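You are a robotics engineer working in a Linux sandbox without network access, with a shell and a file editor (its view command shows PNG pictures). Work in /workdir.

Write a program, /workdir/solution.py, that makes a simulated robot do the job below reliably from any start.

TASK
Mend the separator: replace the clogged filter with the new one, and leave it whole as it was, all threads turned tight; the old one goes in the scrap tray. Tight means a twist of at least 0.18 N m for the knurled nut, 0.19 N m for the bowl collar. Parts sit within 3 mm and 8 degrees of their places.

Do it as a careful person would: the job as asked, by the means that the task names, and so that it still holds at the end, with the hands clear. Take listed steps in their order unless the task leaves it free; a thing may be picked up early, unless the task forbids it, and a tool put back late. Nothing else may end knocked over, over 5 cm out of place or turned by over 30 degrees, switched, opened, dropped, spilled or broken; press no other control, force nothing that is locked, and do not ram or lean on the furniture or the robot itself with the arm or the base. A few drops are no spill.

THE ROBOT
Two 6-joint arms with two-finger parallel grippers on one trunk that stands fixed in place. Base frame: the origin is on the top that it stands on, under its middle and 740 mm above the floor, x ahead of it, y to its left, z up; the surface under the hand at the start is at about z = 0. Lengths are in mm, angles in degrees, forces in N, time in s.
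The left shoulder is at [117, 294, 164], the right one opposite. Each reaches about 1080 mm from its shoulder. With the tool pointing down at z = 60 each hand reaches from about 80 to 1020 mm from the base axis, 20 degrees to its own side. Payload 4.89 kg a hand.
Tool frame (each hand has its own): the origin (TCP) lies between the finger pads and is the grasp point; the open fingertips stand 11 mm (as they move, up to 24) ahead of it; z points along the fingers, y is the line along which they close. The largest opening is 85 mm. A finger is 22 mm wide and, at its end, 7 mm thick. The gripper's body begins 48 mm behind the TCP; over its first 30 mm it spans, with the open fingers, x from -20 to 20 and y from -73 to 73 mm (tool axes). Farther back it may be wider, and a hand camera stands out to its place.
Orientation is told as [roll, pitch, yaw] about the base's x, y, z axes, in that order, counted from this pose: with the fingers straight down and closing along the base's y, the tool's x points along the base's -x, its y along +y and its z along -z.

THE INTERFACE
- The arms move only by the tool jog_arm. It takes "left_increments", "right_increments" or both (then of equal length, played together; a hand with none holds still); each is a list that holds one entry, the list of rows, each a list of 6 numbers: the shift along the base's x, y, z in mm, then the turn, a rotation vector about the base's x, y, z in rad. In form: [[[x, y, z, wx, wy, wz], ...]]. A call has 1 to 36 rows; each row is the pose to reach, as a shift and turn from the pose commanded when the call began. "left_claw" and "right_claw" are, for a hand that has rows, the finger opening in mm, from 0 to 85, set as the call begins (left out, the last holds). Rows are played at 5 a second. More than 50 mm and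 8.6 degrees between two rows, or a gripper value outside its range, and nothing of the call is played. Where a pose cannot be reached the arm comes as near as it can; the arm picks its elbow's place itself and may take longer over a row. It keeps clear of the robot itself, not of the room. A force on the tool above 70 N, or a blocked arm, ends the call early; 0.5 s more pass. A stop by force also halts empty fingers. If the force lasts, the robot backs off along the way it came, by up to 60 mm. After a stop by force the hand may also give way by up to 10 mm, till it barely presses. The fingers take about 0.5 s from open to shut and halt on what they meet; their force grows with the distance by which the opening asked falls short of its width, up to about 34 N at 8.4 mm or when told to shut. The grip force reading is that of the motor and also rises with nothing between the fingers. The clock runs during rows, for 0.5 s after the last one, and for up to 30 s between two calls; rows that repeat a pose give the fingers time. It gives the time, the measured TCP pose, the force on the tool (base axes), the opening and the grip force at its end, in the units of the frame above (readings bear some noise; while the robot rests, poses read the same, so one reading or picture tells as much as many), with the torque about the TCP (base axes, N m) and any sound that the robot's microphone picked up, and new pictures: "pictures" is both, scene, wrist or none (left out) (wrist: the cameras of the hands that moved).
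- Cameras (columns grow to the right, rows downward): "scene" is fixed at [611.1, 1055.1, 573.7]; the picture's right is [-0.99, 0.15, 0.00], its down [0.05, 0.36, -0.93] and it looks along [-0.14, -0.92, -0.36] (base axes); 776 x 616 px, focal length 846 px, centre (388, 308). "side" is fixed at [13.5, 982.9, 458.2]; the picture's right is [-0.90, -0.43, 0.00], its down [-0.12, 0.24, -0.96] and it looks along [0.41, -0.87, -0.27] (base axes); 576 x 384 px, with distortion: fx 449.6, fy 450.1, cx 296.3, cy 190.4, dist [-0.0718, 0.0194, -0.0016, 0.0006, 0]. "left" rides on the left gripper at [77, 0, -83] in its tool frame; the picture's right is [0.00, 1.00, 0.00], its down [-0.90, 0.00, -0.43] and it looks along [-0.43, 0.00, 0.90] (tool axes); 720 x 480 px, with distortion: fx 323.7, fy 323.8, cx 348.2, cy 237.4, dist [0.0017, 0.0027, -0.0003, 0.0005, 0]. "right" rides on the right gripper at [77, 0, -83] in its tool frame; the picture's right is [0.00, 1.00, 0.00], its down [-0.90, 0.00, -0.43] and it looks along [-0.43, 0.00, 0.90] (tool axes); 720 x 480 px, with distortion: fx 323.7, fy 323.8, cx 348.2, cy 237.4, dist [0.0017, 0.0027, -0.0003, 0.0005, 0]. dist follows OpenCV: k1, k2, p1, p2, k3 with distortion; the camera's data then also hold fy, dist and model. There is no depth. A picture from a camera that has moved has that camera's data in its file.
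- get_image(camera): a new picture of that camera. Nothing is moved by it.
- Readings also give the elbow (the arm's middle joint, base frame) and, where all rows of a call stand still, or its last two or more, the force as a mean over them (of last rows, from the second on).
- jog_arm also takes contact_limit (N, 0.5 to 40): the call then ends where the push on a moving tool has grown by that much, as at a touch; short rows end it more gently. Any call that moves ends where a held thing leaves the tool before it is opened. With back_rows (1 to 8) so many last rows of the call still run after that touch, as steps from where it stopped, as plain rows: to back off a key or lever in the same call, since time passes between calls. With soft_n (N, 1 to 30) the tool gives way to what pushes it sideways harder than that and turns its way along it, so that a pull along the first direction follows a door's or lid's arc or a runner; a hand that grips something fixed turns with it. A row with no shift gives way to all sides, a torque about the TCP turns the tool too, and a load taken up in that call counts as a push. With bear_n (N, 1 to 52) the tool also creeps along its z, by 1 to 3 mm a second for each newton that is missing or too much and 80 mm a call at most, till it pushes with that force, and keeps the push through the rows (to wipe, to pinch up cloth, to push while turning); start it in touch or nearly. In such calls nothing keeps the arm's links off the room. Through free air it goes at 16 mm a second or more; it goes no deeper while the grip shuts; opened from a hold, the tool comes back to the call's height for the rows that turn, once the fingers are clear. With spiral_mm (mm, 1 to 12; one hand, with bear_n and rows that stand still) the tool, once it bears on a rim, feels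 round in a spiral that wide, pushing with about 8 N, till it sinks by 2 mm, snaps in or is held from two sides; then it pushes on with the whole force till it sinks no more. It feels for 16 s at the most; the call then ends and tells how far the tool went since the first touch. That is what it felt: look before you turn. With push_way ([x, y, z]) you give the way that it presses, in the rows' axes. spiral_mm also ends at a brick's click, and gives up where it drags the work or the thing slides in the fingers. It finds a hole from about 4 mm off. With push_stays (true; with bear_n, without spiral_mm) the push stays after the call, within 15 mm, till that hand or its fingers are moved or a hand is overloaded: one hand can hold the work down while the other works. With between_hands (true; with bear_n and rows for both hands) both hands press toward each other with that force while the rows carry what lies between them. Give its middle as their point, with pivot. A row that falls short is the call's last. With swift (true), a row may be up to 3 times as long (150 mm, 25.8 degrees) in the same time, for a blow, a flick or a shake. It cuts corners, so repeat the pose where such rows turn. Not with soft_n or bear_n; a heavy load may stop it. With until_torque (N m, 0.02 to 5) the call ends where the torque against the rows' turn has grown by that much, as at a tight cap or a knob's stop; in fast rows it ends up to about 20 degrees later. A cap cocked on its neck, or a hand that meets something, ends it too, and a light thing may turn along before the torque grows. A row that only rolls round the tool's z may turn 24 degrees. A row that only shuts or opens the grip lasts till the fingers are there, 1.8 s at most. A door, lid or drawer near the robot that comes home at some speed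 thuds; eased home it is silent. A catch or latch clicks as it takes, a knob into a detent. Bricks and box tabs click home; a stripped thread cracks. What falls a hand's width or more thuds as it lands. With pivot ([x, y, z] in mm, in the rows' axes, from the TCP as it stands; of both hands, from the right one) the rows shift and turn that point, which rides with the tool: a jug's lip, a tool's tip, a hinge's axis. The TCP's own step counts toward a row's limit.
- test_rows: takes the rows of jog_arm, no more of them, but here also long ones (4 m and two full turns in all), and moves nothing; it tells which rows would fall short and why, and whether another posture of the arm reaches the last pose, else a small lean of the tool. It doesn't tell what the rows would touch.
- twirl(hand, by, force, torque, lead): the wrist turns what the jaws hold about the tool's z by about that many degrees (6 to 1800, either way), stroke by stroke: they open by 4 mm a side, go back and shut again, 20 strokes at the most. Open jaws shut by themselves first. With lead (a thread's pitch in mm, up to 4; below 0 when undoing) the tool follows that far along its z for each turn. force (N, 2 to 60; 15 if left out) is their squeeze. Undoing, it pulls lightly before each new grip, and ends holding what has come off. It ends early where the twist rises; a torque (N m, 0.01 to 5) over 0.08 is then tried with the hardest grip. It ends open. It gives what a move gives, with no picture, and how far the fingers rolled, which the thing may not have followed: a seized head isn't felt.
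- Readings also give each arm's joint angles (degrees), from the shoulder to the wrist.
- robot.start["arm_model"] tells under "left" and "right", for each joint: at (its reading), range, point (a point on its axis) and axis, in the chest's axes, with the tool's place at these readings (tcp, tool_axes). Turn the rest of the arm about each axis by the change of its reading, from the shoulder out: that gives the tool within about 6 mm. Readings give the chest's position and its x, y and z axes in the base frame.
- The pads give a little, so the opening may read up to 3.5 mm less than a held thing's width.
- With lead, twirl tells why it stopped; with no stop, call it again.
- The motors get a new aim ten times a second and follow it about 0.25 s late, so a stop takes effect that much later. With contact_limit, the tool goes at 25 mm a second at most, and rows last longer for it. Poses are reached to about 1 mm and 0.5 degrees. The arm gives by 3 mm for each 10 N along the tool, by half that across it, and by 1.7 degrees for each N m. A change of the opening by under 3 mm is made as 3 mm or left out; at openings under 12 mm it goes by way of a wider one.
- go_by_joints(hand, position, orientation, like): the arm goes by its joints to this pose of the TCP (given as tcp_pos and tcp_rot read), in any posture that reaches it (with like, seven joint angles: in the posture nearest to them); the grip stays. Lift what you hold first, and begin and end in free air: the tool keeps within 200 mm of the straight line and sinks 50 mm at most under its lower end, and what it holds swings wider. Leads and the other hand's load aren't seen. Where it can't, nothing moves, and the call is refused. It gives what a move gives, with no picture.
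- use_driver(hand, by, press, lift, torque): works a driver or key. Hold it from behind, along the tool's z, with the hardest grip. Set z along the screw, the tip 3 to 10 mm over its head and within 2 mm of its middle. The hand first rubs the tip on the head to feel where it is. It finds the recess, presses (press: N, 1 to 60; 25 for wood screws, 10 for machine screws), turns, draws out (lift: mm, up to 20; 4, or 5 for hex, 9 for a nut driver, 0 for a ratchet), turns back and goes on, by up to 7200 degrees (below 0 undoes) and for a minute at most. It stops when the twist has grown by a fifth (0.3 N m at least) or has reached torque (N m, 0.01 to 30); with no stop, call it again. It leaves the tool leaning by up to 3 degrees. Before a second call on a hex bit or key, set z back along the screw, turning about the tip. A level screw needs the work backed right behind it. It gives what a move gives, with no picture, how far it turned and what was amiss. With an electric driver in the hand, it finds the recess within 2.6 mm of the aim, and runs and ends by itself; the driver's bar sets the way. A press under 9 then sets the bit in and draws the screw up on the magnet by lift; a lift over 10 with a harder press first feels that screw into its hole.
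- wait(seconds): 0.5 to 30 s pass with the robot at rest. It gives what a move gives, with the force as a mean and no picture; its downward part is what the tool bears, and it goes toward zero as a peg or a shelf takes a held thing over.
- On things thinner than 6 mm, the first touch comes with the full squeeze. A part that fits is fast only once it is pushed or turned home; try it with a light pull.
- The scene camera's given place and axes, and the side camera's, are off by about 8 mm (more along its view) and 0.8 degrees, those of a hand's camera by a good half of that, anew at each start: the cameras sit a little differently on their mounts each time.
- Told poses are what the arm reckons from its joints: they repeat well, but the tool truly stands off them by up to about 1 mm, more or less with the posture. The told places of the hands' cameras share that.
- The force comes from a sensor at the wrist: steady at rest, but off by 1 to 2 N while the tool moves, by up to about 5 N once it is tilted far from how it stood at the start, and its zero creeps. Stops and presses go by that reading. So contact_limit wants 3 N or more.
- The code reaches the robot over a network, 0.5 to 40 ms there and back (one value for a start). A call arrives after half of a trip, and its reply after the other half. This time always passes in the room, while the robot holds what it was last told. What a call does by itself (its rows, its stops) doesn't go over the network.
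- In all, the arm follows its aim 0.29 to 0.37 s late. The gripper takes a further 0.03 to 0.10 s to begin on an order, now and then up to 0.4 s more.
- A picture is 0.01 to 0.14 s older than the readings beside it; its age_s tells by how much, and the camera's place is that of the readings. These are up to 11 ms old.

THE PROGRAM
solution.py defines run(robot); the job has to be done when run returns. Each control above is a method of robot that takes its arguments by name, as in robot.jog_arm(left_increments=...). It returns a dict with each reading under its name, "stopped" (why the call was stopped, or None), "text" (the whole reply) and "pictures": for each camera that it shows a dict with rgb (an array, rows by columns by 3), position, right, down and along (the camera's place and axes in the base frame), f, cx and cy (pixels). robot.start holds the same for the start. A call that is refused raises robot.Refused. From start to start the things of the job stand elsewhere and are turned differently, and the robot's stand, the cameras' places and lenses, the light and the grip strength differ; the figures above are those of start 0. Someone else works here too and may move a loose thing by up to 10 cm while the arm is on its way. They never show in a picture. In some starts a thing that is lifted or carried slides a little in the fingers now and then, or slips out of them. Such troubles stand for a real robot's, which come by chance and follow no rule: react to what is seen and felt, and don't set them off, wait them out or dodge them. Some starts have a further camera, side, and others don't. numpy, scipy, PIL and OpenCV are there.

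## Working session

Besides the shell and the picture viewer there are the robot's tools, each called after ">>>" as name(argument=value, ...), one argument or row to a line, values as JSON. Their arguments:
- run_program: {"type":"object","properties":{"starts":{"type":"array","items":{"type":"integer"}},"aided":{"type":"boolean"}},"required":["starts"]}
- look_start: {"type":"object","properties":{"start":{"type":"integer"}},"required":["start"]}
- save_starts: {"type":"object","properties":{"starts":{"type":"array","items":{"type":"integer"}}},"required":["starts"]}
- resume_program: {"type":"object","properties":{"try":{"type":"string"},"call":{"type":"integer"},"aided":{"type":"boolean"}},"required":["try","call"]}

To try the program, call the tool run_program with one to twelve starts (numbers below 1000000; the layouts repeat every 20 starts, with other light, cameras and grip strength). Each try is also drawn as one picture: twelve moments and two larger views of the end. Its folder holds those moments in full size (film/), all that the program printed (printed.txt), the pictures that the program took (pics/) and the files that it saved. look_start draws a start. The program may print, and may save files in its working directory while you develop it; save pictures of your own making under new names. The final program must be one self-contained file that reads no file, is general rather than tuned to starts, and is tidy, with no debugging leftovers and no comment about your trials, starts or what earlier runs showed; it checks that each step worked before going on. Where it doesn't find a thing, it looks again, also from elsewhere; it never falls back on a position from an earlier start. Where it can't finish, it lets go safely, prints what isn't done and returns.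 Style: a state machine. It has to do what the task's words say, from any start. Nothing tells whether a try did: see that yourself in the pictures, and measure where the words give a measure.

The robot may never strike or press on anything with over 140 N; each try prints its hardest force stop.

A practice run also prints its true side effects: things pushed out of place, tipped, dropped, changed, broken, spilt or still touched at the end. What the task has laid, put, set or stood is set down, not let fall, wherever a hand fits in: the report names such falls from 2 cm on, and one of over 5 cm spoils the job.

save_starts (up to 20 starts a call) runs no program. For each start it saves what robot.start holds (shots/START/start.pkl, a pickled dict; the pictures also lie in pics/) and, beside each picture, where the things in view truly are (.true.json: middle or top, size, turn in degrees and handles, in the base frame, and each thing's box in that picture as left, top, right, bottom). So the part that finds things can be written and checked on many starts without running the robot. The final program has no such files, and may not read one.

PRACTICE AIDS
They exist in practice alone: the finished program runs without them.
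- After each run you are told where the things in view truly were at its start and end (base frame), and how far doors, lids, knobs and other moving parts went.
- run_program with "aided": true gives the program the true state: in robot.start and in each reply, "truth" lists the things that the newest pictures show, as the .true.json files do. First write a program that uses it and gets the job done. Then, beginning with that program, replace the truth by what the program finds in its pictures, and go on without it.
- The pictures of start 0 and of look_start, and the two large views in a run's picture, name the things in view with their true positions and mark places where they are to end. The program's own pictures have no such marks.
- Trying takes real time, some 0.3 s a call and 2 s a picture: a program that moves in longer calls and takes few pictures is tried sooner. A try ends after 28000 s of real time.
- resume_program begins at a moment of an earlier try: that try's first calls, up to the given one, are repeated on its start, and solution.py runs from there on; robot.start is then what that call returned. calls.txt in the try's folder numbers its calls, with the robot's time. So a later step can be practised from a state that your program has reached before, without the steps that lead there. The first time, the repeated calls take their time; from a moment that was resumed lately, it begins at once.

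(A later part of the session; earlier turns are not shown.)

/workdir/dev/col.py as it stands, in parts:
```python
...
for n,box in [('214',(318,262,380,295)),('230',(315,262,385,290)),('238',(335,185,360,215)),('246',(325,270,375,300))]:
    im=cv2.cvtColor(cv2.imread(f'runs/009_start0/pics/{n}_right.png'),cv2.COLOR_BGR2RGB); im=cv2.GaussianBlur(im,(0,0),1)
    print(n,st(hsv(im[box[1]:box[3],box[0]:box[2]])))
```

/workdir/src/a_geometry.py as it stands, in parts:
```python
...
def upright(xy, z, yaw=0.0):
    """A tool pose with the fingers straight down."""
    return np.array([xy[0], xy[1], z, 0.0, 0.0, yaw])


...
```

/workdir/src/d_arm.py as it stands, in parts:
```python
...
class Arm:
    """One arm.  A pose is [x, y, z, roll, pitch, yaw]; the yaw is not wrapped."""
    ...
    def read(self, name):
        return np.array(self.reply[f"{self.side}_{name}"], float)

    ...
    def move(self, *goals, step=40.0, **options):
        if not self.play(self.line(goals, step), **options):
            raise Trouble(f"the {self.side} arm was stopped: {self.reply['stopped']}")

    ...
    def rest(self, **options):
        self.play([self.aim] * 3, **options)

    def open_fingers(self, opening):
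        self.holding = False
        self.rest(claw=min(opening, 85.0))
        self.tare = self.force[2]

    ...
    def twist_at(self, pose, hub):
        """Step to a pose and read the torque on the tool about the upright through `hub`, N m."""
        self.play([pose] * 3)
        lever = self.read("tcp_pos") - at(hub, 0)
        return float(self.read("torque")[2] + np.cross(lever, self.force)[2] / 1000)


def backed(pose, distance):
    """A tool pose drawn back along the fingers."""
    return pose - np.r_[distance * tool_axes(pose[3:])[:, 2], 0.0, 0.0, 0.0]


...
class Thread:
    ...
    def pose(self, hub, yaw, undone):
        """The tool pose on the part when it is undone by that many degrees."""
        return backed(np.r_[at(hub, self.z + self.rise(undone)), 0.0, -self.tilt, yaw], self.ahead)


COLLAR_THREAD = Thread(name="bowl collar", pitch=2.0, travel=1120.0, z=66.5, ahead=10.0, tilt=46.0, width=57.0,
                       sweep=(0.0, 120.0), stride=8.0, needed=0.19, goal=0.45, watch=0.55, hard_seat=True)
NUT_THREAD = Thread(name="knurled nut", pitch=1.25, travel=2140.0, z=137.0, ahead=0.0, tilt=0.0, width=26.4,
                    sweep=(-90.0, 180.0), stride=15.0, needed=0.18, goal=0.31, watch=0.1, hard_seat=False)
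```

>>> run_program(
  starts=[0,6,11,16,19,47,52,53,54,55,56,57],
)

```text
start 0: the program ran to its end; ended at 937 s after 464 calls; force stops 0; side effects: none; picture: runs/031_start0/film.png
truly, at the start (base frame, mm): vane ring middle [290.0, 145.0, 72.0], turned -90.0 degrees; new filter middle [166.0, 42.0, 22.0], turned 57.0 degrees; baffle disc middle [290.0, 145.0, 108.0], turned -86.0 degrees; separator bowl middle [290.0, 145.0, 108.0], turned -90.0 degrees; knurled nut middle [290.0, 145.0, 119.0], turned -90.0 degrees; bowl collar middle [290.0, 145.0, 62.0], turned -90.0 degrees; clogged filter middle [290.0, 145.0, 90.0], turned -90.0 degrees; trap scrap top [251.0, -43.0, 12.0], turned 168.0 degrees; separator leaflet middle [551.0, 160.0, 133.0], turned -89.0 degrees; separator head middle [290.0, 145.0, 68.0], turned -90.0 degrees; scrap tray middle [251.0, -43.0, 19.0], turned 168.0 degrees; work board middle [290.0, 145.0, 4.0], turned -90.0 degrees
truly, at the end (base frame, mm): vane ring middle [291.0, 144.0, 72.0], turned -93.0 degrees; new filter middle [291.0, 145.0, 90.0], turned 52.0 degrees; baffle disc middle [291.0, 144.0, 108.0], turned -101.0 degrees; separator bowl middle [291.0, 145.0, 107.0], turned -89.0 degrees; knurled nut middle [291.0, 144.0, 119.0], turned -6.0 degrees; bowl collar middle [291.0, 144.0, 61.0], turned 1.0 degrees; clogged filter middle [251.0, -42.0, 26.0], turned -90.0 degrees; trap scrap top [252.0, -42.0, 12.0], turned 168.0 degrees; separator head middle [291.0, 144.0, 68.0], turned -90.0 degrees; work board middle [291.0, 146.0, 4.0], turned -90.0 degrees; separator leaflet middle [551.0, 160.0, 133.0], turned -89.0 degrees; scrap tray middle [252.0, -42.0, 19.0], turned 168.0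 degrees
The knurled nut is tight at 0.37 N m.
The bowl collar is tight at 0.44 N m.
The separator is mended and the clogged filter is in the scrap tray.

start 6: the program ran to its end; ended at 934 s after 478 calls; force stops 0; side effects: none; picture: runs/031_start6/film.png
truly, at the start (base frame, mm): vane ring middle [390.0, -5.0, 72.0], turned -90.0 degrees; new filter middle [330.0, -136.0, 22.0], turned 45.0 degrees; baffle disc middle [390.0, -5.0, 108.0], turned -86.0 degrees; separator bowl middle [390.0, -5.0, 108.0], turned -90.0 degrees; knurled nut middle [390.0, -5.0, 119.0], turned -90.0 degrees; bowl collar middle [390.0, -5.0, 62.0], turned -90.0 degrees; clogged filter middle [390.0, -5.0, 90.0], turned -90.0 degrees; trap scrap top [450.0, -225.0, 12.0], turned -90.0 degrees; separator leaflet middle [655.0, -3.0, 133.0], turned -91.0 degrees; separator head middle [390.0, -5.0, 68.0], turned -90.0 degrees; work board middle [390.0, -5.0, 4.0], turned -90.0 degrees; scrap tray middle [450.0, -225.0, 19.0], turned -90.0 degrees
truly, at the end (base frame, mm): vane ring middle [388.0, -5.0, 72.0], turned -98.0 degrees; new filter middle [388.0, -5.0, 90.0], turned -6.0 degrees; baffle disc middle [388.0, -5.0, 108.0], turned -158.0 degrees; separator bowl middle [388.0, -5.0, 107.0], turned -90.0 degrees; knurled nut middle [388.0, -5.0, 119.0], turned -22.0 degrees; bowl collar middle [388.0, -5.0, 61.0], turned -8.0 degrees; clogged filter middle [450.0, -226.0, 26.0], turned -90.0 degrees; trap scrap top [449.0, -225.0, 12.0], turned -90.0 degrees; separator head middle [388.0, -5.0, 68.0], turned -91.0 degrees; work board middle [389.0, -5.0, 4.0], turned -90.0 degrees; separator leaflet middle [655.0, -3.0, 133.0], turned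 -91.0 degrees; scrap tray middle [449.0, -225.0, 19.0], turned -90.0 degrees
The knurled nut is tight at 0.31 N m.
The bowl collar is tight at 0.68 N m.
The separator is mended and the clogged filter is in the scrap tray.

start 11: the program ran to its end; ended at 971 s after 508 calls; force stops 0; side effects: none; picture: runs/031_start11/film.png
truly, at the start (base frame, mm): vane ring middle [390.0, -5.0, 72.0], turned -90.0 degrees; new filter middle [262.0, -165.0, 22.0], turned 124.0 degrees; baffle disc middle [390.0, -5.0, 108.0], turned -86.0 degrees; separator bowl middle [390.0, -5.0, 108.0], turned -90.0 degrees; knurled nut middle [390.0, -5.0, 119.0], turned -90.0 degrees; bowl collar middle [390.0, -5.0, 62.0], turned -90.0 degrees; clogged filter middle [390.0, -5.0, 90.0], turned -90.0 degrees; trap scrap top [349.0, -173.0, 12.0], turned -8.0 degrees; separator leaflet middle [643.0, 4.0, 133.0], turned -90.0 degrees; separator head middle [390.0, -5.0, 68.0], turned -90.0 degrees; work board middle [390.0, -5.0, 4.0], turned -90.0 degrees; scrap tray middle [349.0, -173.0, 19.0], turned -8.0 degrees
truly, at the end (base frame, mm): vane ring middle [390.0, -6.0, 72.0], turned -92.0 degrees; new filter middle [389.0, -6.0, 90.0], turned 121.0 degrees; baffle disc middle [390.0, -7.0, 108.0], turned -127.0 degrees; separator bowl middle [390.0, -6.0, 107.0], turned -90.0 degrees; knurled nut middle [390.0, -7.0, 119.0], turned -9.0 degrees; bowl collar middle [390.0, -7.0, 61.0], turned -19.0 degrees; clogged filter middle [350.0, -174.0, 26.0], turned -90.0 degrees; trap scrap top [349.0, -173.0, 12.0], turned -8.0 degrees; separator head middle [390.0, -7.0, 68.0], turned -90.0 degrees; work board middle [390.0, -5.0, 4.0], turned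 -90.0 degrees; separator leaflet middle [643.0, 4.0, 133.0], turned -90.0 degrees; scrap tray middle [349.0, -173.0, 19.0], turned -8.0 degrees
In remove_baffle: the part has slipped from the fingers
The knurled nut is tight at 0.36 N m.
The bowl collar is tight at 0.58 N m.
The separator is mended and the clogged filter is in the scrap tray.

start 16: the program ran to its end; ended at 923 s after 460 calls; force stops 0; side effects: none; picture: runs/031_start16/film.png
truly, at the start (base frame, mm): vane ring middle [340.0, 95.0, 72.0], turned -90.0 degrees; new filter middle [234.0, 53.0, 22.0], turned -96.0 degrees; baffle disc middle [340.0, 95.0, 108.0], turned -86.0 degrees; separator bowl middle [340.0, 95.0, 108.0], turned -90.0 degrees; knurled nut middle [340.0, 95.0, 119.0], turned -90.0 degrees; bowl collar middle [340.0, 95.0, 62.0], turned -90.0 degrees; clogged filter middle [340.0, 95.0, 90.0], turned -90.0 degrees; trap scrap top [400.0, -125.0, 12.0], turned -90.0 degrees; scrap tray middle [400.0, -125.0, 19.0], turned -90.0 degrees; separator leaflet middle [600.0, 82.0, 133.0], turned -88.0 degrees; separator head middle [340.0, 95.0, 68.0], turned -90.0 degrees; work board middle [340.0, 95.0, 4.0], turned -90.0 degrees
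truly, at the end (base frame, mm): vane ring middle [339.0, 94.0, 72.0], turned -93.0 degrees; new filter middle [339.0, 94.0, 90.0], turned -124.0 degrees; baffle disc middle [340.0, 94.0, 108.0], turned -83.0 degrees; separator bowl middle [339.0, 95.0, 107.0], turned -92.0 degrees; knurled nut middle [339.0, 94.0, 119.0], turned 3.0 degrees; bowl collar middle [339.0, 94.0, 61.0], turned -32.0 degrees; clogged filter middle [400.0, -126.0, 26.0], turned -90.0 degrees; trap scrap top [400.0, -125.0, 12.0], turned -90.0 degrees; separator head middle [339.0, 94.0, 68.0], turned -90.0 degrees; work board middle [340.0, 95.0, 4.0], turned -90.0 degrees; separator leaflet middle [600.0, 82.0, 133.0], turned -88.0 degrees; scrap tray middle [400.0, -125.0, 19.0], turned -90.0 degrees
The knurled nut is tight at 0.33 N m.
The bowl collar is tight at 0.57 N m.
The separator is mended and the clogged filter is in the scrap tray.

start 19: the program ran to its end; ended at 967 s after 508 calls; force stops 0; side effects: none; picture: runs/031_start19/film.png
truly, at the start (base frame, mm): vane ring middle [340.0, 95.0, 72.0], turned -90.0 degrees; new filter middle [267.0, -101.0, 22.0], turned -177.0 degrees; baffle disc middle [340.0, 95.0, 108.0], turned -86.0 degrees; separator bowl middle [340.0, 95.0, 108.0], turned -90.0 degrees; knurled nut middle [340.0, 95.0, 119.0], turned -90.0 degrees; bowl collar middle [340.0, 95.0, 62.0], turned -90.0 degrees; clogged filter middle [340.0, 95.0, 90.0], turned -90.0 degrees; trap scrap top [400.0, -125.0, 12.0], turned -90.0 degrees; separator leaflet middle [600.0, 95.0, 133.0], turned -90.0 degrees; scrap tray middle [400.0, -125.0, 19.0], turned -90.0 degrees; separator head middle [340.0, 95.0, 68.0], turned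 -90.0 degrees; work board middle [340.0, 95.0, 4.0], turned -90.0 degrees
truly, at the end (base frame, mm): vane ring middle [339.0, 94.0, 72.0], turned -100.0 degrees; new filter middle [338.0, 94.0, 90.0], turned 109.0 degrees; baffle disc middle [338.0, 94.0, 108.0], turned 168.0 degrees; separator bowl middle [338.0, 94.0, 107.0], turned -90.0 degrees; knurled nut middle [338.0, 94.0, 119.0], turned -37.0 degrees; bowl collar middle [338.0, 94.0, 61.0], turned -23.0 degrees; clogged filter middle [398.0, -124.0, 26.0], turned -89.0 degrees; trap scrap top [399.0, -125.0, 12.0], turned -90.0 degrees; separator head middle [338.0, 94.0, 68.0], turned -91.0 degrees; work board middle [339.0, 95.0, 4.0], turned -90.0 degrees; separator leaflet middle [600.0, 95.0, 133.0], turned -90.0 degrees; scrap tray middle [399.0, -125.0, 19.0], turned -90.0 degrees
The knurled nut is tight at 0.31 N m.
The bowl collar is tight at 0.63 N m.
The separator is mended and the clogged filter is in the scrap tray.

start 47: the program ran to its end; ended at 1020 s after 516 calls; force stops 0; side effects: none; picture: runs/031_start47/film.png
truly, at the start (base frame, mm): vane ring middle [290.0, 45.0, 72.0], turned -90.0 degrees; new filter middle [192.0, 33.0, 22.0], turned 151.0 degrees; baffle disc middle [290.0, 45.0, 108.0], turned -86.0 degrees; separator bowl middle [290.0, 45.0, 108.0], turned -90.0 degrees; knurled nut middle [290.0, 45.0, 119.0], turned -90.0 degrees; bowl collar middle [290.0, 45.0, 62.0], turned -90.0 degrees; clogged filter middle [290.0, 45.0, 90.0], turned -90.0 degrees; separator leaflet middle [556.0, 58.0, 133.0], turned -91.0 degrees; scrap tray middle [350.0, -175.0, 19.0], turned -90.0 degrees
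truly, at the end (base frame, mm): vane ring middle [290.0, 44.0, 72.0], turned -120.0 degrees; new filter middle [289.0, 43.0, 90.0], turned 42.0 degrees; baffle disc middle [290.0, 44.0, 108.0], turned 56.0 degrees; separator bowl middle [289.0, 44.0, 107.0], turned -90.0 degrees; knurled nut middle [290.0, 44.0, 119.0], turned 4.0 degrees; bowl collar middle [290.0, 44.0, 61.0], turned -24.0 degrees; clogged filter middle [349.0, -175.0, 26.0], turned -90.0 degrees; trap scrap top [350.0, -175.0, 12.0], turned -90.0 degrees; separator head middle [290.0, 44.0, 68.0], turned -90.0 degrees; work board middle [290.0, 45.0, 4.0], turned -90.0 degrees; separator leaflet middle [556.0, 58.0, 133.0], turned -91.0 degrees; scrap tray middle [350.0, -175.0, 19.0], turned -90.0 degrees
The knurled nut is tight at 0.34 N m.
The bowl collar is tight at 0.66 N m.
The separator is mended and the clogged filter is in the scrap tray.

start 52: the program ran to its end; ended at 1123 s after 561 calls; force stops 0; side effects: none; picture: runs/031_start52/film.png
truly, at the start (base frame, mm): vane ring middle [390.0, -5.0, 72.0], turned -90.0 degrees; new filter middle [267.0, -151.0, 22.0], turned 170.0 degrees; baffle disc middle [390.0, -5.0, 108.0], turned -86.0 degrees; separator bowl middle [390.0, -5.0, 108.0], turned -90.0 degrees; knurled nut middle [390.0, -5.0, 119.0], turned -90.0 degrees; bowl collar middle [390.0, -5.0, 62.0], turned -90.0 degrees; clogged filter middle [390.0, -5.0, 90.0], turned -90.0 degrees; trap scrap top [450.0, -225.0, 12.0], turned -90.0 degrees; scrap tray middle [450.0, -225.0, 19.0], turned -90.0 degrees; separator leaflet middle [655.0, -20.0, 133.0], turned -89.0 degrees; separator head middle [390.0, -5.0, 68.0], turned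 -90.0 degrees; work board middle [390.0, -5.0, 4.0], turned -90.0 degrees
truly, at the end (base frame, mm): vane ring middle [388.0, -8.0, 72.0], turned -97.0 degrees; new filter middle [388.0, -8.0, 90.0], turned 164.0 degrees; baffle disc middle [387.0, -8.0, 108.0], turned -118.0 degrees; separator bowl middle [388.0, -8.0, 107.0], turned -89.0 degrees; knurled nut middle [388.0, -8.0, 119.0], turned 3.0 degrees; bowl collar middle [388.0, -8.0, 61.0], turned -14.0 degrees; clogged filter middle [450.0, -223.0, 26.0], turned -90.0 degrees; trap scrap top [451.0, -224.0, 12.0], turned -90.0 degrees; separator head middle [388.0, -8.0, 68.0], turned -91.0 degrees; work board middle [391.0, -4.0, 4.0], turned -90.0 degrees; separator leaflet middle [655.0, -20.0, 133.0], turned -89.0 degrees; scrap tray middle [451.0, -224.0, 19.0], turned -90.0 degrees
In fit_filter: the part has slipped from the fingers
In fit_filter: the part has slipped from the fingers
The knurled nut is tight at 0.38 N m.
The bowl collar is tight at 0.68 N m.
The separator is mended and the clogged filter is in the scrap tray.

start 53: the program ran to its end; ended at 944 s after 473 calls; force stops 0; side effects: none; picture: runs/031_start53/film.png
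truly, at the start (base frame, mm): new filter middle [239.0, -124.0, 22.0], turned 157.0 degrees; baffle disc middle [340.0, 95.0, 108.0], turned -86.0 degrees; separator bowl middle [340.0, 95.0, 108.0], turned -90.0 degrees; knurled nut middle [340.0, 95.0, 119.0], turned -90.0 degrees; bowl collar middle [340.0, 95.0, 62.0], turned -90.0 degrees; clogged filter middle [340.0, 95.0, 90.0], turned -90.0 degrees; trap scrap top [338.0, -85.0, 12.0], turned 102.0 degrees; separator leaflet middle [603.0, 64.0, 133.0], turned -92.0 degrees; scrap tray middle [338.0, -85.0, 19.0], turned 102.0 degrees; separator head middle [340.0, 95.0, 68.0], turned -90.0 degrees; work board middle [340.0, 95.0, 4.0], turned -90.0 degrees
truly, at the end (base frame, mm): vane ring middle [337.0, 91.0, 72.0], turned -91.0 degrees; new filter middle [337.0, 91.0, 90.0], turned 156.0 degrees; baffle disc middle [337.0, 91.0, 108.0], turned -87.0 degrees; separator bowl middle [337.0, 91.0, 107.0], turned -90.0 degrees; knurled nut middle [337.0, 91.0, 119.0], turned 4.0 degrees; bowl collar middle [337.0, 91.0, 61.0], turned -26.0 degrees; clogged filter middle [337.0, -84.0, 26.0], turned -90.0 degrees; trap scrap top [338.0, -85.0, 12.0], turned 102.0 degrees; separator head middle [337.0, 91.0, 68.0], turned -90.0 degrees; work board middle [340.0, 95.0, 4.0], turned -90.0 degrees; separator leaflet middle [603.0, 64.0, 133.0], turned -92.0 degrees; scrap tray middle [338.0, -85.0, 19.0], turned 102.0 degrees
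The knurled nut is tight at 0.35 N m.
The bowl collar is tight at 0.72 N m.
The separator is mended and the clogged filter is in the scrap tray.

start 54: the program ran to its end; ended at 983 s after 505 calls; force stops 0; side effects: none; picture: runs/031_start54/film.png
truly, at the start (base frame, mm): vane ring middle [390.0, 45.0, 72.0], turned -90.0 degrees; new filter middle [304.0, 74.0, 22.0], turned -99.0 degrees; baffle disc middle [390.0, 45.0, 108.0], turned -86.0 degrees; separator bowl middle [390.0, 45.0, 108.0], turned -90.0 degrees; knurled nut middle [390.0, 45.0, 119.0], turned -90.0 degrees; bowl collar middle [390.0, 45.0, 62.0], turned -90.0 degrees; clogged filter middle [390.0, 45.0, 90.0], turned -90.0 degrees; trap scrap top [450.0, -175.0, 12.0], turned -90.0 degrees; separator leaflet middle [653.0, 19.0, 133.0], turned -91.0 degrees; separator head middle [390.0, 45.0, 68.0], turned -90.0 degrees; scrap tray middle [450.0, -175.0, 19.0], turned -90.0 degrees; work board middle [390.0, 45.0, 4.0], turned -90.0 degrees
truly, at the end (base frame, mm): vane ring middle [388.0, 42.0, 72.0], turned -97.0 degrees; new filter middle [387.0, 42.0, 90.0], turned -146.0 degrees; baffle disc middle [387.0, 42.0, 108.0], turned -37.0 degrees; separator bowl middle [387.0, 43.0, 107.0], turned -90.0 degrees; knurled nut middle [387.0, 42.0, 119.0], turned -36.0 degrees; bowl collar middle [387.0, 42.0, 61.0], turned -15.0 degrees; clogged filter middle [451.0, -174.0, 26.0], turned -90.0 degrees; trap scrap top [450.0, -175.0, 12.0], turned -90.0 degrees; separator head middle [387.0, 42.0, 68.0], turned -90.0 degrees; work board middle [390.0, 45.0, 4.0], turned -90.0 degrees; separator leaflet middle [653.0, 19.0, 133.0], turned -91.0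 degrees; scrap tray middle [450.0, -175.0, 19.0], turned -90.0 degrees
In remove_baffle: the part has slipped from the fingers
The knurled nut is tight at 0.31 N m.
The bowl collar is tight at 0.44 N m.
The separator is mended and the clogged filter is in the scrap tray.

start 55: the program ran to its end; ended at 975 s after 478 calls; force stops 1, the hardest at 70 N; side effects: none; picture: runs/031_start55/film.png
truly, at the start (base frame, mm): vane ring middle [390.0, 45.0, 72.0], turned -90.0 degrees; new filter middle [286.0, -51.0, 22.0], turned 47.0 degrees; baffle disc middle [390.0, 45.0, 108.0], turned -86.0 degrees; separator bowl middle [390.0, 45.0, 108.0], turned -90.0 degrees; knurled nut middle [390.0, 45.0, 119.0], turned -90.0 degrees; bowl collar middle [390.0, 45.0, 62.0], turned -90.0 degrees; clogged filter middle [390.0, 45.0, 90.0], turned -90.0 degrees; trap scrap top [450.0, -175.0, 12.0], turned -90.0 degrees; scrap tray middle [450.0, -175.0, 19.0], turned -90.0 degrees; separator leaflet middle [645.0, 30.0, 133.0], turned -89.0 degrees; separator head middle [390.0, 45.0, 68.0], turned -90.0 degrees; work board middle [390.0, 45.0, 4.0], turned -90.0 degrees
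truly, at the end (base frame, mm): vane ring middle [388.0, 43.0, 72.0], turned -99.0 degrees; new filter middle [388.0, 43.0, 90.0], turned -9.0 degrees; baffle disc middle [389.0, 43.0, 108.0], turned 140.0 degrees; separator bowl middle [388.0, 43.0, 107.0], turned -89.0 degrees; knurled nut middle [388.0, 43.0, 119.0], turned 0.0 degrees; bowl collar middle [388.0, 43.0, 61.0], turned -20.0 degrees; clogged filter middle [450.0, -177.0, 26.0], turned -91.0 degrees; trap scrap top [450.0, -175.0, 12.0], turned -90.0 degrees; separator head middle [388.0, 43.0, 68.0], turned -90.0 degrees; work board middle [390.0, 45.0, 4.0], turned -90.0 degrees; separator leaflet middle [645.0, 30.0, 133.0], turned -89.0 degrees; scrap tray middle [450.0, -175.0, 19.0], turned -90.0 degrees
The knurled nut is tight at 0.39 N m.
The bowl collar is tight at 0.49 N m.
The separator is mended and the clogged filter is in the scrap tray.

start 56: the program ran to its end; ended at 938 s after 462 calls; force stops 0; side effects: none; picture: runs/031_start56/film.png
truly, at the start (base frame, mm): vane ring middle [340.0, 95.0, 72.0], turned -90.0 degrees; new filter middle [234.0, 53.0, 22.0], turned -96.0 degrees; baffle disc middle [340.0, 95.0, 108.0], turned -86.0 degrees; separator bowl middle [340.0, 95.0, 108.0], turned -90.0 degrees; knurled nut middle [340.0, 95.0, 119.0], turned -90.0 degrees; bowl collar middle [340.0, 95.0, 62.0], turned -90.0 degrees; clogged filter middle [340.0, 95.0, 90.0], turned -90.0 degrees; trap scrap top [400.0, -125.0, 12.0], turned -90.0 degrees; separator leaflet middle [600.0, 82.0, 133.0], turned -88.0 degrees; scrap tray middle [400.0, -125.0, 19.0], turned -90.0 degrees; separator head middle [340.0, 95.0, 68.0], turned -90.0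 degrees; work board middle [340.0, 95.0, 4.0], turned -90.0 degrees
truly, at the end (base frame, mm): vane ring middle [338.0, 92.0, 72.0], turned -92.0 degrees; new filter middle [337.0, 92.0, 90.0], turned -100.0 degrees; baffle disc middle [337.0, 92.0, 108.0], turned -49.0 degrees; separator bowl middle [337.0, 92.0, 107.0], turned -90.0 degrees; knurled nut middle [337.0, 92.0, 119.0], turned -3.0 degrees; bowl collar middle [337.0, 92.0, 61.0], turned -21.0 degrees; clogged filter middle [400.0, -125.0, 26.0], turned -89.0 degrees; trap scrap top [400.0, -125.0, 12.0], turned -90.0 degrees; separator head middle [337.0, 92.0, 68.0], turned -90.0 degrees; work board middle [340.0, 95.0, 4.0], turned -90.0 degrees; separator leaflet middle [600.0, 82.0, 133.0], turned -88.0 degrees; scrap tray middle [400.0, -125.0, 19.0], turned -90.0 degrees
The knurled nut is tight at 0.36 N m.
The bowl collar is tight at 0.59 N m.
The separator is mended and the clogged filter is in the scrap tray.

start 57: the program ran to its end; ended at 952 s after 473 calls; force stops 0; side effects: none; picture: runs/031_start57/film.png
truly, at the start (base frame, mm): vane ring middle [390.0, 45.0, 72.0], turned -90.0 degrees; new filter middle [335.0, -134.0, 22.0], turned 95.0 degrees; baffle disc middle [390.0, 45.0, 108.0], turned -86.0 degrees; separator bowl middle [390.0, 45.0, 108.0], turned -90.0 degrees; knurled nut middle [390.0, 45.0, 119.0], turned -90.0 degrees; bowl collar middle [390.0, 45.0, 62.0], turned -90.0 degrees; clogged filter middle [390.0, 45.0, 90.0], turned -90.0 degrees; trap scrap top [450.0, -175.0, 12.0], turned -90.0 degrees; separator leaflet middle [650.0, 45.0, 133.0], turned -90.0 degrees; scrap tray middle [450.0, -175.0, 19.0], turned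 -90.0 degrees; separator head middle [390.0, 45.0, 68.0], turned -90.0 degrees; work board middle [390.0, 45.0, 4.0], turned -90.0 degrees
truly, at the end (base frame, mm): vane ring middle [390.0, 45.0, 72.0], turned -99.0 degrees; new filter middle [391.0, 45.0, 90.0], turned 55.0 degrees; baffle disc middle [389.0, 45.0, 108.0], turned -158.0 degrees; separator bowl middle [390.0, 45.0, 107.0], turned -90.0 degrees; knurled nut middle [390.0, 45.0, 119.0], turned -51.0 degrees; bowl collar middle [390.0, 45.0, 61.0], turned -18.0 degrees; clogged filter middle [449.0, -174.0, 26.0], turned -83.0 degrees; trap scrap top [450.0, -174.0, 12.0], turned -90.0 degrees; separator head middle [390.0, 45.0, 68.0], turned -90.0 degrees; work board middle [390.0, 46.0, 4.0], turned -90.0 degrees; separator leaflet middle [650.0, 45.0, 133.0], turned -90.0 degrees; scrap tray middle [450.0, -174.0, 19.0], turned -90.0 degrees
The knurled nut is tight at 0.33 N m.
The bowl collar is tight at 0.61 N m.
The separator is mended and the clogged filter is in the scrap tray.
```

```bash
cd /workdir && grep -vE "^[0-9]+ [0-9.]+ s (jog_arm|test_rows|wait)$" runs/031_start55/calls.txt | head; python3 - <<'EOF'
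for s in (55,57):
    L=[l.split() for l in open(f'/workdir/runs/031_start{s}/calls.txt')]
    t=[float(l[1]) for l in L]
    print(s,' '.join((f"[{i+1}]" if i%20==0 else '')+('t' if L[i][3]=='test_rows' else f"{t[i]-t[i-1]:.1f}") for i in range(1,len(L))))
EOF
ls runs/031_start55/pics | grep right.png | tr '\n' ' ' | sed 's/_right.png//g'
```

```text
55 1.3 3.1 1.3 t 1.9 1.3 t 1.5 1.4 t 1.5 1.3 t 3.3 1.3 t t t 3.3 [21]1.3 t 1.9 1.3 t 2.1 1.3 t 1.5 1.3 t 2.1 1.3 t 3.3 1.3 4.4 1.3 2.9 2.0 [41]1.3 1.7 3.7 1.5 3.7 1.6 3.7 1.5 3.7 1.5 3.7 1.5 3.8 1.5 3.7 1.9 3.7 1.5 3.8 1.5 [61]3.7 1.5 3.7 1.5 3.9 1.5 3.8 1.5 3.7 1.9 3.7 1.5 3.8 1.5 3.7 1.9 3.8 1.5 3.7 1.8 [81]1.7 1.1 1.5 1.3 5.9 1.3 1.2 4.5 1.5 2.0 1.9 t t 1.2 1.3 4.3 1.3 2.3 1.9 1.5 [101]2.1 1.3 2.4 1.3 3.4 1.9 1.4 1.5 4.4 1.5 4.3 1.9 4.4 1.5 4.3 1.6 4.4 1.5 4.3 1.5 [121]4.3 1.5 4.4 1.5 4.3 1.5 4.3 1.5 4.4 1.5 4.3 1.5 4.3 1.5 4.3 1.5 4.3 1.8 1.1 1.5 [141]4.3 1.5 4.3 1.8 1.7 1.1 1.3 1.9 1.1 t t 5.5 1.3 2.8 1.3 2.0 1.9 1.5 1.5 1.3 [161]2.4 1.3 1.2 2.5 1.5 1.9 1.3 t t 2.3 1.3 2.8 1.3 2.2 1.8 1.6 1.3 1.3 3.0 1.3 [181]1.2 3.7 1.5 1.9 1.5 t 3.3 1.3 t 2.7 1.3 2.2 2.0 1.5 1.5 1.3 t 2.7 1.3 t [201]3.3 1.3 t 4.3 1.3 3.2 1.5 1.3 3.9 1.3 1.5 1.3 1.1 6.6 1.5 1.5 3.3 1.4 3.3 1.3 [221]t 1.5 1.4 t 3.7 1.3 t 3.9 1.3 2.6 1.5 1.3 3.1 1.3 1.5 1.3 1.1 3.9 1.5 1.3 [241]3.3 1.3 3.3 1.3 t 1.5 1.3 t 3.3 1.3 t 4.1 1.3 2.5 1.5 1.3 3.6 1.3 1.4 1.4 [261]1.1 1.9 1.6 1.3 3.3 1.3 3.3 1.3 1.2 1.3 3.5 1.9 1.1 1.3 1.3 4.3 1.5 5.2 1.9 4.3 [281]1.5 4.8 1.5 4.4 1.5 5.1 1.5 4.3 1.5 4.3 1.5 4.3 1.6 4.4 1.9 4.3 1.5 5.5 1.6 4.3 [301]1.5 4.3 1.5 4.3 1.5 1.2 2.3 1.3 1.3 1.3 1.3 1.3 1.3 1.4 1.3 1.3 1.6 3.6 1.3 1.3 [321]1.3 1.4 1.3 1.3 1.3 1.3 1.3 1.3 1.3 1.4 1.4 1.3 1.3 2.9 4.3 1.5 1.3 1.3 1.3 1.3 [341]1.3 2.0 1.3 1.3 1.3 3.1 1.3 3.4 1.3 t 1.9 1.3 t 3.4 1.3 t 3.7 1.3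 5.1 1.6 [361]1.3 3.9 1.3 1.7 1.4 1.1 7.9 1.9 1.5 1.7 3.3 1.3 3.4 1.3 1.2 1.3 2.9 2.0 1.1 1.3 [381]1.3 1.3 1.3 1.4 1.3 1.3 1.3 1.3 1.3 1.3 1.3 1.4 1.3 1.3 1.3 1.3 1.3 1.3 1.3 1.4 [401]1.3 1.5 3.7 1.5 3.8 1.5 3.8 1.5 3.7 1.5 3.7 1.5 3.7 2.4 3.7 1.5 3.8 1.5 3.7 1.5 [421]3.7 1.5 3.7 1.6 3.9 1.5 3.7 2.3 3.7 1.6 3.7 1.5 3.7 1.5 2.1 1.3 1.3 1.4 1.3 1.3 [441]1.3 1.3 1.3 1.3 1.5 3.7 1.6 1.3 1.3 1.3 1.3 1.3 1.3 1.3 1.4 1.3 1.3 1.3 1.3 1.3 [461]1.5 1.3 1.3 1.4 3.5 1.3 3.3 1.3 t 2.3 1.3 t 1.4 1.3 t 3.3 1.4 4.4
57 1.4 3.0 1.3 t 1.9 1.3 t 1.5 1.2 t 1.7 1.2 t 3.2 1.3 t t 5.4 1.3 [21]t 3.2 1.2 t 1.8 1.3 t 2.1 1.2 t 1.5 1.3 t 2.3 1.2 t 3.3 1.3 4.7 1.3 [41]2.9 1.8 1.3 1.4 3.7 1.4 3.7 1.4 3.7 1.9 3.6 1.5 3.6 1.5 3.6 1.5 3.7 1.4 3.7 1.4 [61]3.7 1.4 3.7 1.5 3.6 1.9 3.6 1.5 3.7 1.4 3.7 1.4 3.7 1.9 3.6 1.5 3.6 1.5 3.6 1.5 [81]3.7 1.7 1.7 1.0 1.5 1.2 5.9 1.2 1.1 4.5 1.4 1.9 1.9 t t 1.0 1.3 3.9 1.2 2.0 [101]1.9 1.5 2.0 1.3 2.3 1.2 3.4 1.9 1.2 1.7 4.2 1.5 4.2 1.5 4.3 1.4 4.3 1.4 4.3 1.4 [121]4.3 1.4 4.3 1.5 4.2 1.5 4.3 1.5 4.2 1.5 4.2 1.5 4.3 1.4 4.3 1.4 4.3 1.4 4.3 1.6 [141]1.1 1.4 4.3 1.5 4.2 1.7 1.6 1.1 1.2 1.9 1.1 t t 5.4 1.3 3.1 1.3 2.1 1.9 1.5 [161]1.4 1.3 2.3 1.2 1.2 2.4 1.5 1.9 1.2 t t 2.3 1.2 2.7 1.3 1.9 1.9 1.5 1.2 1.3 [181]2.9 1.2 1.2 3.7 1.4 1.9 1.4 t 3.3 1.2 t 2.7 1.2 2.2 1.8 1.5 1.4 1.3 t 2.2 [201]1.3 t 3.3 1.2 t 4.3 1.2 3.1 1.5 1.3 4.0 1.3 1.4 1.2 1.1 6.5 1.5 1.4 3.3 1.2 [221]3.3 1.3 t 1.4 1.3 t 3.3 1.2 t 3.3 1.3 2.5 1.4 1.3 3.0 1.3 1.4 1.2 1.1 3.7 [241]1.5 1.2 3.3 1.3 3.2 1.3 t 1.5 1.2 t 3.3 1.3 t 4.4 1.3 2.7 1.4 1.3 3.4 1.3 [261]1.4 1.3 1.0 2.0 1.4 1.3 3.2 1.3 3.3 1.2 1.2 1.2 3.4 1.8 1.1 1.3 1.2 4.3 1.4 4.3 [281]1.8 4.3 1.4 5.1 1.9 4.2 1.5 4.2 1.9 4.3 1.4 5.9 1.6 4.3 1.5 4.6 1.9 4.2 1.5 5.9 [301]1.9 4.2 1.5 6.2 1.5 4.2 1.5 3.0 2.1 2.2 1.2 1.3 1.2 1.3 1.3 1.2 1.3 1.2 1.3 2.4 [321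]1.4 1.3 2.1 1.9 4.3 1.6 1.3 1.2 1.3 1.2 1.3 1.2 1.3 1.2 1.3 1.3 1.2 1.3 1.2 1.3 [341]1.2 1.3 1.2 1.9 1.3 1.8 1.3 3.3 1.2 t 1.8 1.3 t 3.3 1.2 t 3.6 1.3 5.1 1.5 [361]1.2 3.9 1.2 1.7 1.2 1.1 7.8 1.1 1.8 1.5 1.6 3.3 1.2 3.3 1.2 1.2 1.2 2.9 1.9 1.0 [381]1.3 1.3 1.2 1.3 1.2 1.3 1.2 1.3 1.2 1.3 1.2 1.3 1.2 1.3 1.3 1.2 1.3 1.2 1.3 1.2 [401]1.3 1.2 1.5 3.6 1.9 3.7 1.4 3.7 1.9 3.6 1.5 3.6 1.9 3.7 1.4 3.7 1.9 3.6 1.5 3.6 [421]1.5 3.8 1.4 3.7 1.4 3.7 1.4 3.7 1.4 3.7 1.4 3.7 1.5 3.6 1.5 2.0 1.3 1.2 1.3 1.2 [441]1.3 1.2 1.3 1.2 1.3 1.5 3.7 1.5 1.2 1.3 1.2 1.3 1.2 1.3 1.2 2.3 1.3 1.2 1.3 3.1 [461]1.2 3.3 1.2 t 2.2 1.3 t 1.2 1.3 t 3.7 1.2 4.4
000 005 009 013 016 020 026 029 033 037 040 044 047 112 122 124 130 133 190 192 197 199 209 211 217 219 228 231 236 239 243 246 251 260 262 265 269 272 277 286 288 291 294 298 303 312 314 316 398 400 403 406 409 415 424 426 428 522 524 527 530 533 
```

View /workdir/runs/031_start55/film.png

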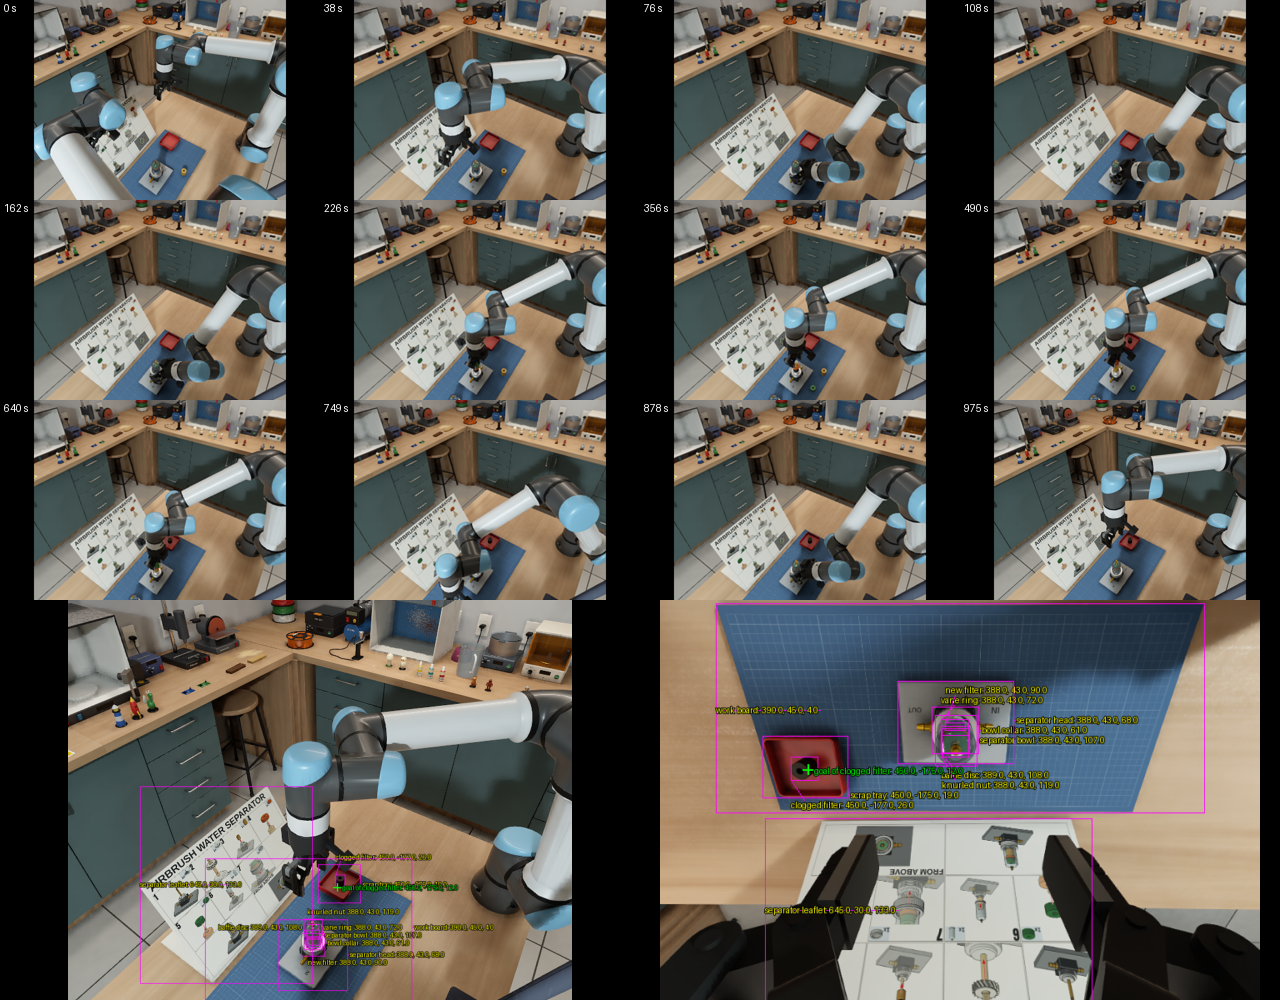

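```bash
cd /workdir && cp -r src src_031 && cat > solution.py <<'EOF'
def run(robot):
    print(robot.start["stopped"])
    print("\n".join(l for l in robot.start["text"].split("\n") if not l.startswith(("left", "chest"))))
    robot.get_image(camera="right")
EOF
```

```text
(no output)
```

>>> resume_program(
  try="031_start55",
  call=334,
)

```text
start 55: the program ran to its end; ended at 696 s after 1 calls; force stops 1, the hardest at 70 N; side effects: none; picture: runs/032_start55/film.png
truly, at the start (base frame, mm): vane ring middle [390.0, 45.0, 72.0], turned -90.0 degrees; new filter middle [286.0, -51.0, 22.0], turned 47.0 degrees; baffle disc middle [390.0, 45.0, 108.0], turned -86.0 degrees; separator bowl middle [390.0, 45.0, 108.0], turned -90.0 degrees; knurled nut middle [390.0, 45.0, 119.0], turned -90.0 degrees; bowl collar middle [390.0, 45.0, 62.0], turned -90.0 degrees; clogged filter middle [390.0, 45.0, 90.0], turned -90.0 degrees; trap scrap top [450.0, -175.0, 12.0], turned -90.0 degrees; scrap tray middle [450.0, -175.0, 19.0], turned -90.0 degrees; separator leaflet middle [645.0, 30.0, 133.0], turned -89.0 degrees; separator head middle [390.0, 45.0, 68.0], turned -90.0 degrees; work board middle [390.0, 45.0, 4.0], turned -90.0 degrees
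truly, at the end (base frame, mm): vane ring middle [389.0, 44.0, 72.0], turned -98.0 degrees; new filter middle [389.0, 44.0, 90.0], turned -7.0 degrees; baffle disc middle [389.0, 44.0, 108.0], turned 143.0 degrees; separator bowl middle [392.0, 209.0, 54.0], turned -90.0 degrees; knurled nut middle [389.0, 44.0, 119.0], turned 16.0 degrees; bowl collar middle [392.0, 209.0, 18.0], turned 30.0 degrees; clogged filter middle [450.0, -177.0, 26.0], turned -91.0 degrees; trap scrap top [450.0, -175.0, 12.0], turned -90.0 degrees; separator head middle [389.0, 44.0, 68.0], turned -90.0 degrees; work board middle [390.0, 45.0, 4.0], turned -90.0 degrees; separator leaflet middle [645.0, 30.0, 133.0], turned -89.0 degrees; scrap tray middle [450.0, -175.0, 19.0], turned -90.0 degrees
None
clock: 696.4
right_tcp_pos: [388.4, 43.4, 135.4]
right_tcp_rot: [0.1, 0.0, -89.6]
right_ft_force: [-1.3, -1.6, 0.2]
right_mean force: [-1.22, -1.61, 0.36]
right_torque: [0.25, -0.2, -0.01]
right_grip_width: 38.4
right_gripper_force: 0.1
right_joint angles: [41.1, 15.4, 0.0, 104.7, 120.1, 90.1, 130.6]
right_elbow: [140.0, -341.0, 573.9]
right joints allow a turn about the tool's z of: [40.0, -300.0]
stops so far: 1, the hardest at 70 N
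```

>>> resume_program(
  try="031_start55",
  call=307,
)

```text
start 55: the program ran to its end; ended at 657 s after 1 calls; force stops 0; side effects: trap baffle is still touched; trap nut is still touched; picture: runs/033_start55/film.png
truly, at the start (base frame, mm): vane ring middle [390.0, 45.0, 72.0], turned -90.0 degrees; new filter middle [286.0, -51.0, 22.0], turned 47.0 degrees; baffle disc middle [390.0, 45.0, 108.0], turned -86.0 degrees; separator bowl middle [390.0, 45.0, 108.0], turned -90.0 degrees; knurled nut middle [390.0, 45.0, 119.0], turned -90.0 degrees; bowl collar middle [390.0, 45.0, 62.0], turned -90.0 degrees; clogged filter middle [390.0, 45.0, 90.0], turned -90.0 degrees; trap scrap top [450.0, -175.0, 12.0], turned -90.0 degrees; scrap tray middle [450.0, -175.0, 19.0], turned -90.0 degrees; separator leaflet middle [645.0, 30.0, 133.0], turned -89.0 degrees; separator head middle [390.0, 45.0, 68.0], turned -90.0 degrees; work board middle [390.0, 45.0, 4.0], turned -90.0 degrees
truly, at the end (base frame, mm): vane ring middle [390.0, 44.0, 72.0], turned -92.0 degrees; new filter middle [390.0, 44.0, 90.0], turned 37.0 degrees; baffle disc middle [390.0, 44.0, 109.0], turned -90.0 degrees; separator bowl middle [392.0, 208.0, 54.0], turned -90.0 degrees; knurled nut middle [389.0, 44.0, 120.0], turned -102.0 degrees; bowl collar middle [392.0, 208.0, 18.0], turned 30.0 degrees; clogged filter middle [449.0, -177.0, 26.0], turned -91.0 degrees; trap scrap top [450.0, -175.0, 12.0], turned -90.0 degrees; separator head middle [389.0, 44.0, 68.0], turned -90.0 degrees; work board middle [390.0, 45.0, 4.0], turned -90.0 degrees; separator leaflet middle [645.0, 30.0, 133.0], turned -89.0 degrees; scrap tray middle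 [450.0, -175.0, 19.0], turned -90.0 degrees
None
clock: 656.7
right_tcp_pos: [388.9, 43.9, 136.5]
right_tcp_rot: [0.2, -0.1, 153.6]
right_ft_force: [-0.2, -1.6, -2.7]
right_mean force: [-0.36, -1.34, -0.6]
right_torque: [0.26, -0.1, 0.02]
right_grip_width: 26.1
right_gripper_force: 32.3
right_joint angles: [41.1, 15.5, 0.0, 104.3, 119.5, 90.0, -112.6]
right_elbow: [141.0, -340.0, 573.9]
right joints allow a turn about the tool's z of: [280.0, -60.0]
```

```bash
cd /workdir && cat src/*.py > solution.py && cat >> solution.py <<'EOF'

def run(robot):
    print(robot.start["stopped"])
    print("\n".join(l for l in robot.start["text"].split("\n") if l.startswith(("right_t", "right_f", "right_g", "stop"))))
    arm = Arm(robot, "right"); hub = arm.aim[:2].copy(); yaw0 = arm.aim[5]
    def truth():
        r = robot.get_image(camera="scene")
        return ' '.join(f"{t['name'][:7]} z{t['centre'][2]} y{t['yaw']:.0f} t{t['tilt']}" for t in r['truth'] if t['name'] in ('knurled nut', 'baffle disc'))
    print(truth())
    arm.open_fingers(40)
    for z in (141, 139, 138, 137, 136):
        arm.move(upright(hub, z, 60)); arm.rest(); f0 = arm.force; arm.rest(claw=0.0); arm.rest()
        print('z', z, arm.read('tcp_pos'), (arm.force - f0).round(1), arm.opening); arm.open_fingers(40)
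    arm.move(upright(hub, 140, 120)); idle = arm.twist_at(arm.aim, hub); f0 = arm.force; arm.rest(claw=0.0)
    for k, yaw in enumerate(range(112, -90, -8)):
        t = arm.twist_at(upright(hub, 140, yaw), hub) - idle
        print(yaw, f"{t:.2f}", (arm.force - f0).round(1), truth() if k % 3 == 2 else '')
EOF
```

```text
(no output)
```

>>> resume_program(
  try="031_start55",
  call=318,
  aided=true,
)

```text
start 55: the program ran to its end; ended at 754 s after 64 calls; force stops 1, the hardest at 70 N; side effects: trap nut is still touched; picture: runs/034_start55/film.png
truly, at the start (base frame, mm): vane ring middle [390.0, 45.0, 72.0], turned -90.0 degrees; new filter middle [286.0, -51.0, 22.0], turned 47.0 degrees; baffle disc middle [390.0, 45.0, 108.0], turned -86.0 degrees; separator bowl middle [390.0, 45.0, 108.0], turned -90.0 degrees; knurled nut middle [390.0, 45.0, 119.0], turned -90.0 degrees; bowl collar middle [390.0, 45.0, 62.0], turned -90.0 degrees; clogged filter middle [390.0, 45.0, 90.0], turned -90.0 degrees; trap scrap top [450.0, -175.0, 12.0], turned -90.0 degrees; scrap tray middle [450.0, -175.0, 19.0], turned -90.0 degrees; separator leaflet middle [645.0, 30.0, 133.0], turned -89.0 degrees; separator head middle [390.0, 45.0, 68.0], turned -90.0 degrees; work board middle [390.0, 45.0, 4.0], turned -90.0 degrees
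truly, at the end (base frame, mm): vane ring middle [388.0, 44.0, 72.0], turned -75.0 degrees; new filter middle [389.0, 44.0, 90.0], turned 28.0 degrees; baffle disc middle [389.0, 43.0, 108.0], turned -157.0 degrees; separator bowl middle [392.0, 209.0, 54.0], turned -90.0 degrees; knurled nut middle [389.0, 44.0, 119.0], turned -6.0 degrees; bowl collar middle [392.0, 208.0, 18.0], turned 30.0 degrees; clogged filter middle [450.0, -177.0, 26.0], turned -91.0 degrees; trap scrap top [450.0, -175.0, 12.0], turned -90.0 degrees; separator head middle [389.0, 44.0, 68.0], turned -90.0 degrees; work board middle [390.0, 45.0, 4.0], turned -90.0 degrees; separator leaflet middle [645.0, 30.0, 133.0], turned -89.0 degrees; scrap tray middle [450.0, -175.0, 19.0], turned -90.0 degrees
stopped in row 10 (right hand): the torque grew by the amount asked; the commanded pose is now the measured one
right_tcp_pos: [388.5, 43.6, 136.5]
right_tcp_rot: [-0.1, 0.2, -10.9]
right_ft_force: [-2.1, -2.7, -0.1]
right_torque: [0.23, -0.07, -0.05]
right_grip_width: 26.1
right_gripper_force: 33.3
stops so far: 1, the hardest at 70 N
stopped in row 10 (right hand): the torque grew by the amount asked; the commanded pose is now the measured one
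baffle  z108.0 y-149 t0 knurled z119.0 y95 t0
z 141 [388.2  43.6 140.1] [-1.1  0.8  0.2] 26.7
z 139 [388.4  43.4 138. ] [0.1 0.  0.2] 26.7
z 138 [388.3  43.5 137.3] [-0.2  0.1  0.6] 26.7
z 137 [388.2  43.8 136.9] [0.  0.5 0.9] 26.7
z 136 [388.6  43.8 136.8] [-0.   0.6  2.7] 26.7
112 0.06 [-3.3 -1.7  0.4] 
104 0.06 [-3.7 -2.6  0.7] 
96 0.05 [-4.  -3.   0.3] baffle  z109.0 y-149 t0 knurled z119.0 y71 t0
88 0.04 [-4.2 -2.7  0.3] 
80 -0.01 [-4.5 -3.1  0.8] 
72 0.05 [-4.1 -2.2 -0.2] baffle  z109.0 y-149 t0 knurled z119.0 y48 t0
64 0.06 [-4.  -2.1  0. ] 
56 0.06 [-3.5 -1.9 -0.1] 
48 0.05 [-3.3 -1.6 -0. ] baffle  z108.0 y-150 t0 knurled z119.0 y24 t0
40 0.11 [-2.8 -1.8 -0. ] 
32 0.08 [-2.  -1.2  0.1] 
24 0.21 [-0.1 -0.7 -0.4] baffle  z108.0 y-151 t0 knurled z119.0 y9 t0
16 0.19 [ 0.2 -0.7  0.4] 
8 0.42 [-0.  -0.4  0.1] 
0 0.28 [-0.1 -0.9  0.3] baffle  z108.0 y-153 t0 knurled z119.0 y-2 t0
-8 0.23 [ 0.1 -1.2  0. ] 
-16 0.03 [ 0.  -0.3  0.2] 
-24 0.41 [-0.8 -0.7  0.3] baffle  z108.0 y-154 t0 knurled z119.0 y-3 t0
-32 0.29 [-0.2 -0.7  0.6] 
-40 0.15 [-0.2 -0.5  0.2] 
-48 0.14 [-0.6 -0.7  0.2] baffle  z108.0 y-155 t0 knurled z119.0 y-4 t0
-56 0.38 [ 0.1 -0.2  0.4] 
-64 0.28 [ 0.1 -0.1 -0. ] 
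-72 0.21 [-1.2 -0.3 -0.4] baffle  z108.0 y-156 t0 knurled z119.0 y-5 t0
-80 0.16 [-1.1 -0.4  0.4] 
-88 0.22 [-0.1 -0.5  0.4]
```

```bash
cd /workdir && sed -i 's/travel=2140.0, z=137.0/travel=2140.0, z=139.5/' src/d_arm.py && grep -n "z=139.5" src/d_arm.py && cat src/*.py > solution.py && cat >> solution.py <<'EOF'

def run(robot):
    print("\n".join(l for l in robot.start["text"].split("\n") if l.startswith(("right_t", "right_f", "right_g", "stop"))))
    arm = Arm(robot, "right"); p = arm.aim.copy(); hub = backed(p, -10)[:2]; yaw0 = p[5]; T = COLLAR_THREAD
    def truth():
        r = robot.get_image(camera="scene")
        return ' '.join(f"{t['name'][-6:]} {t['centre']} y{t['yaw']:.0f}" for t in r['truth'] if t['name'] in ('bowl collar', 'separator head'))
    arm.open_fingers(69); idle = arm.twist_at(arm.aim, hub); f0 = arm.force; print(truth()); arm.rest(claw=0.0)
    for k, d in enumerate((1, 2, 3, 4, 5, 6, 8, 10, 12, 15, 18, 21, 25, 30)):
        t = arm.twist_at(T.pose(hub, yaw0 + d, 0), hub) - idle
        print(d, f"{t:.2f}", (arm.force - f0).round(1), truth() if k % 3 == 1 else '')
EOF
```

```text
282:NUT_THREAD = Thread(name="knurled nut", pitch=1.25, travel=2140.0, z=139.5, ahead=0.0, tilt=0.0, width=26.4,
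```

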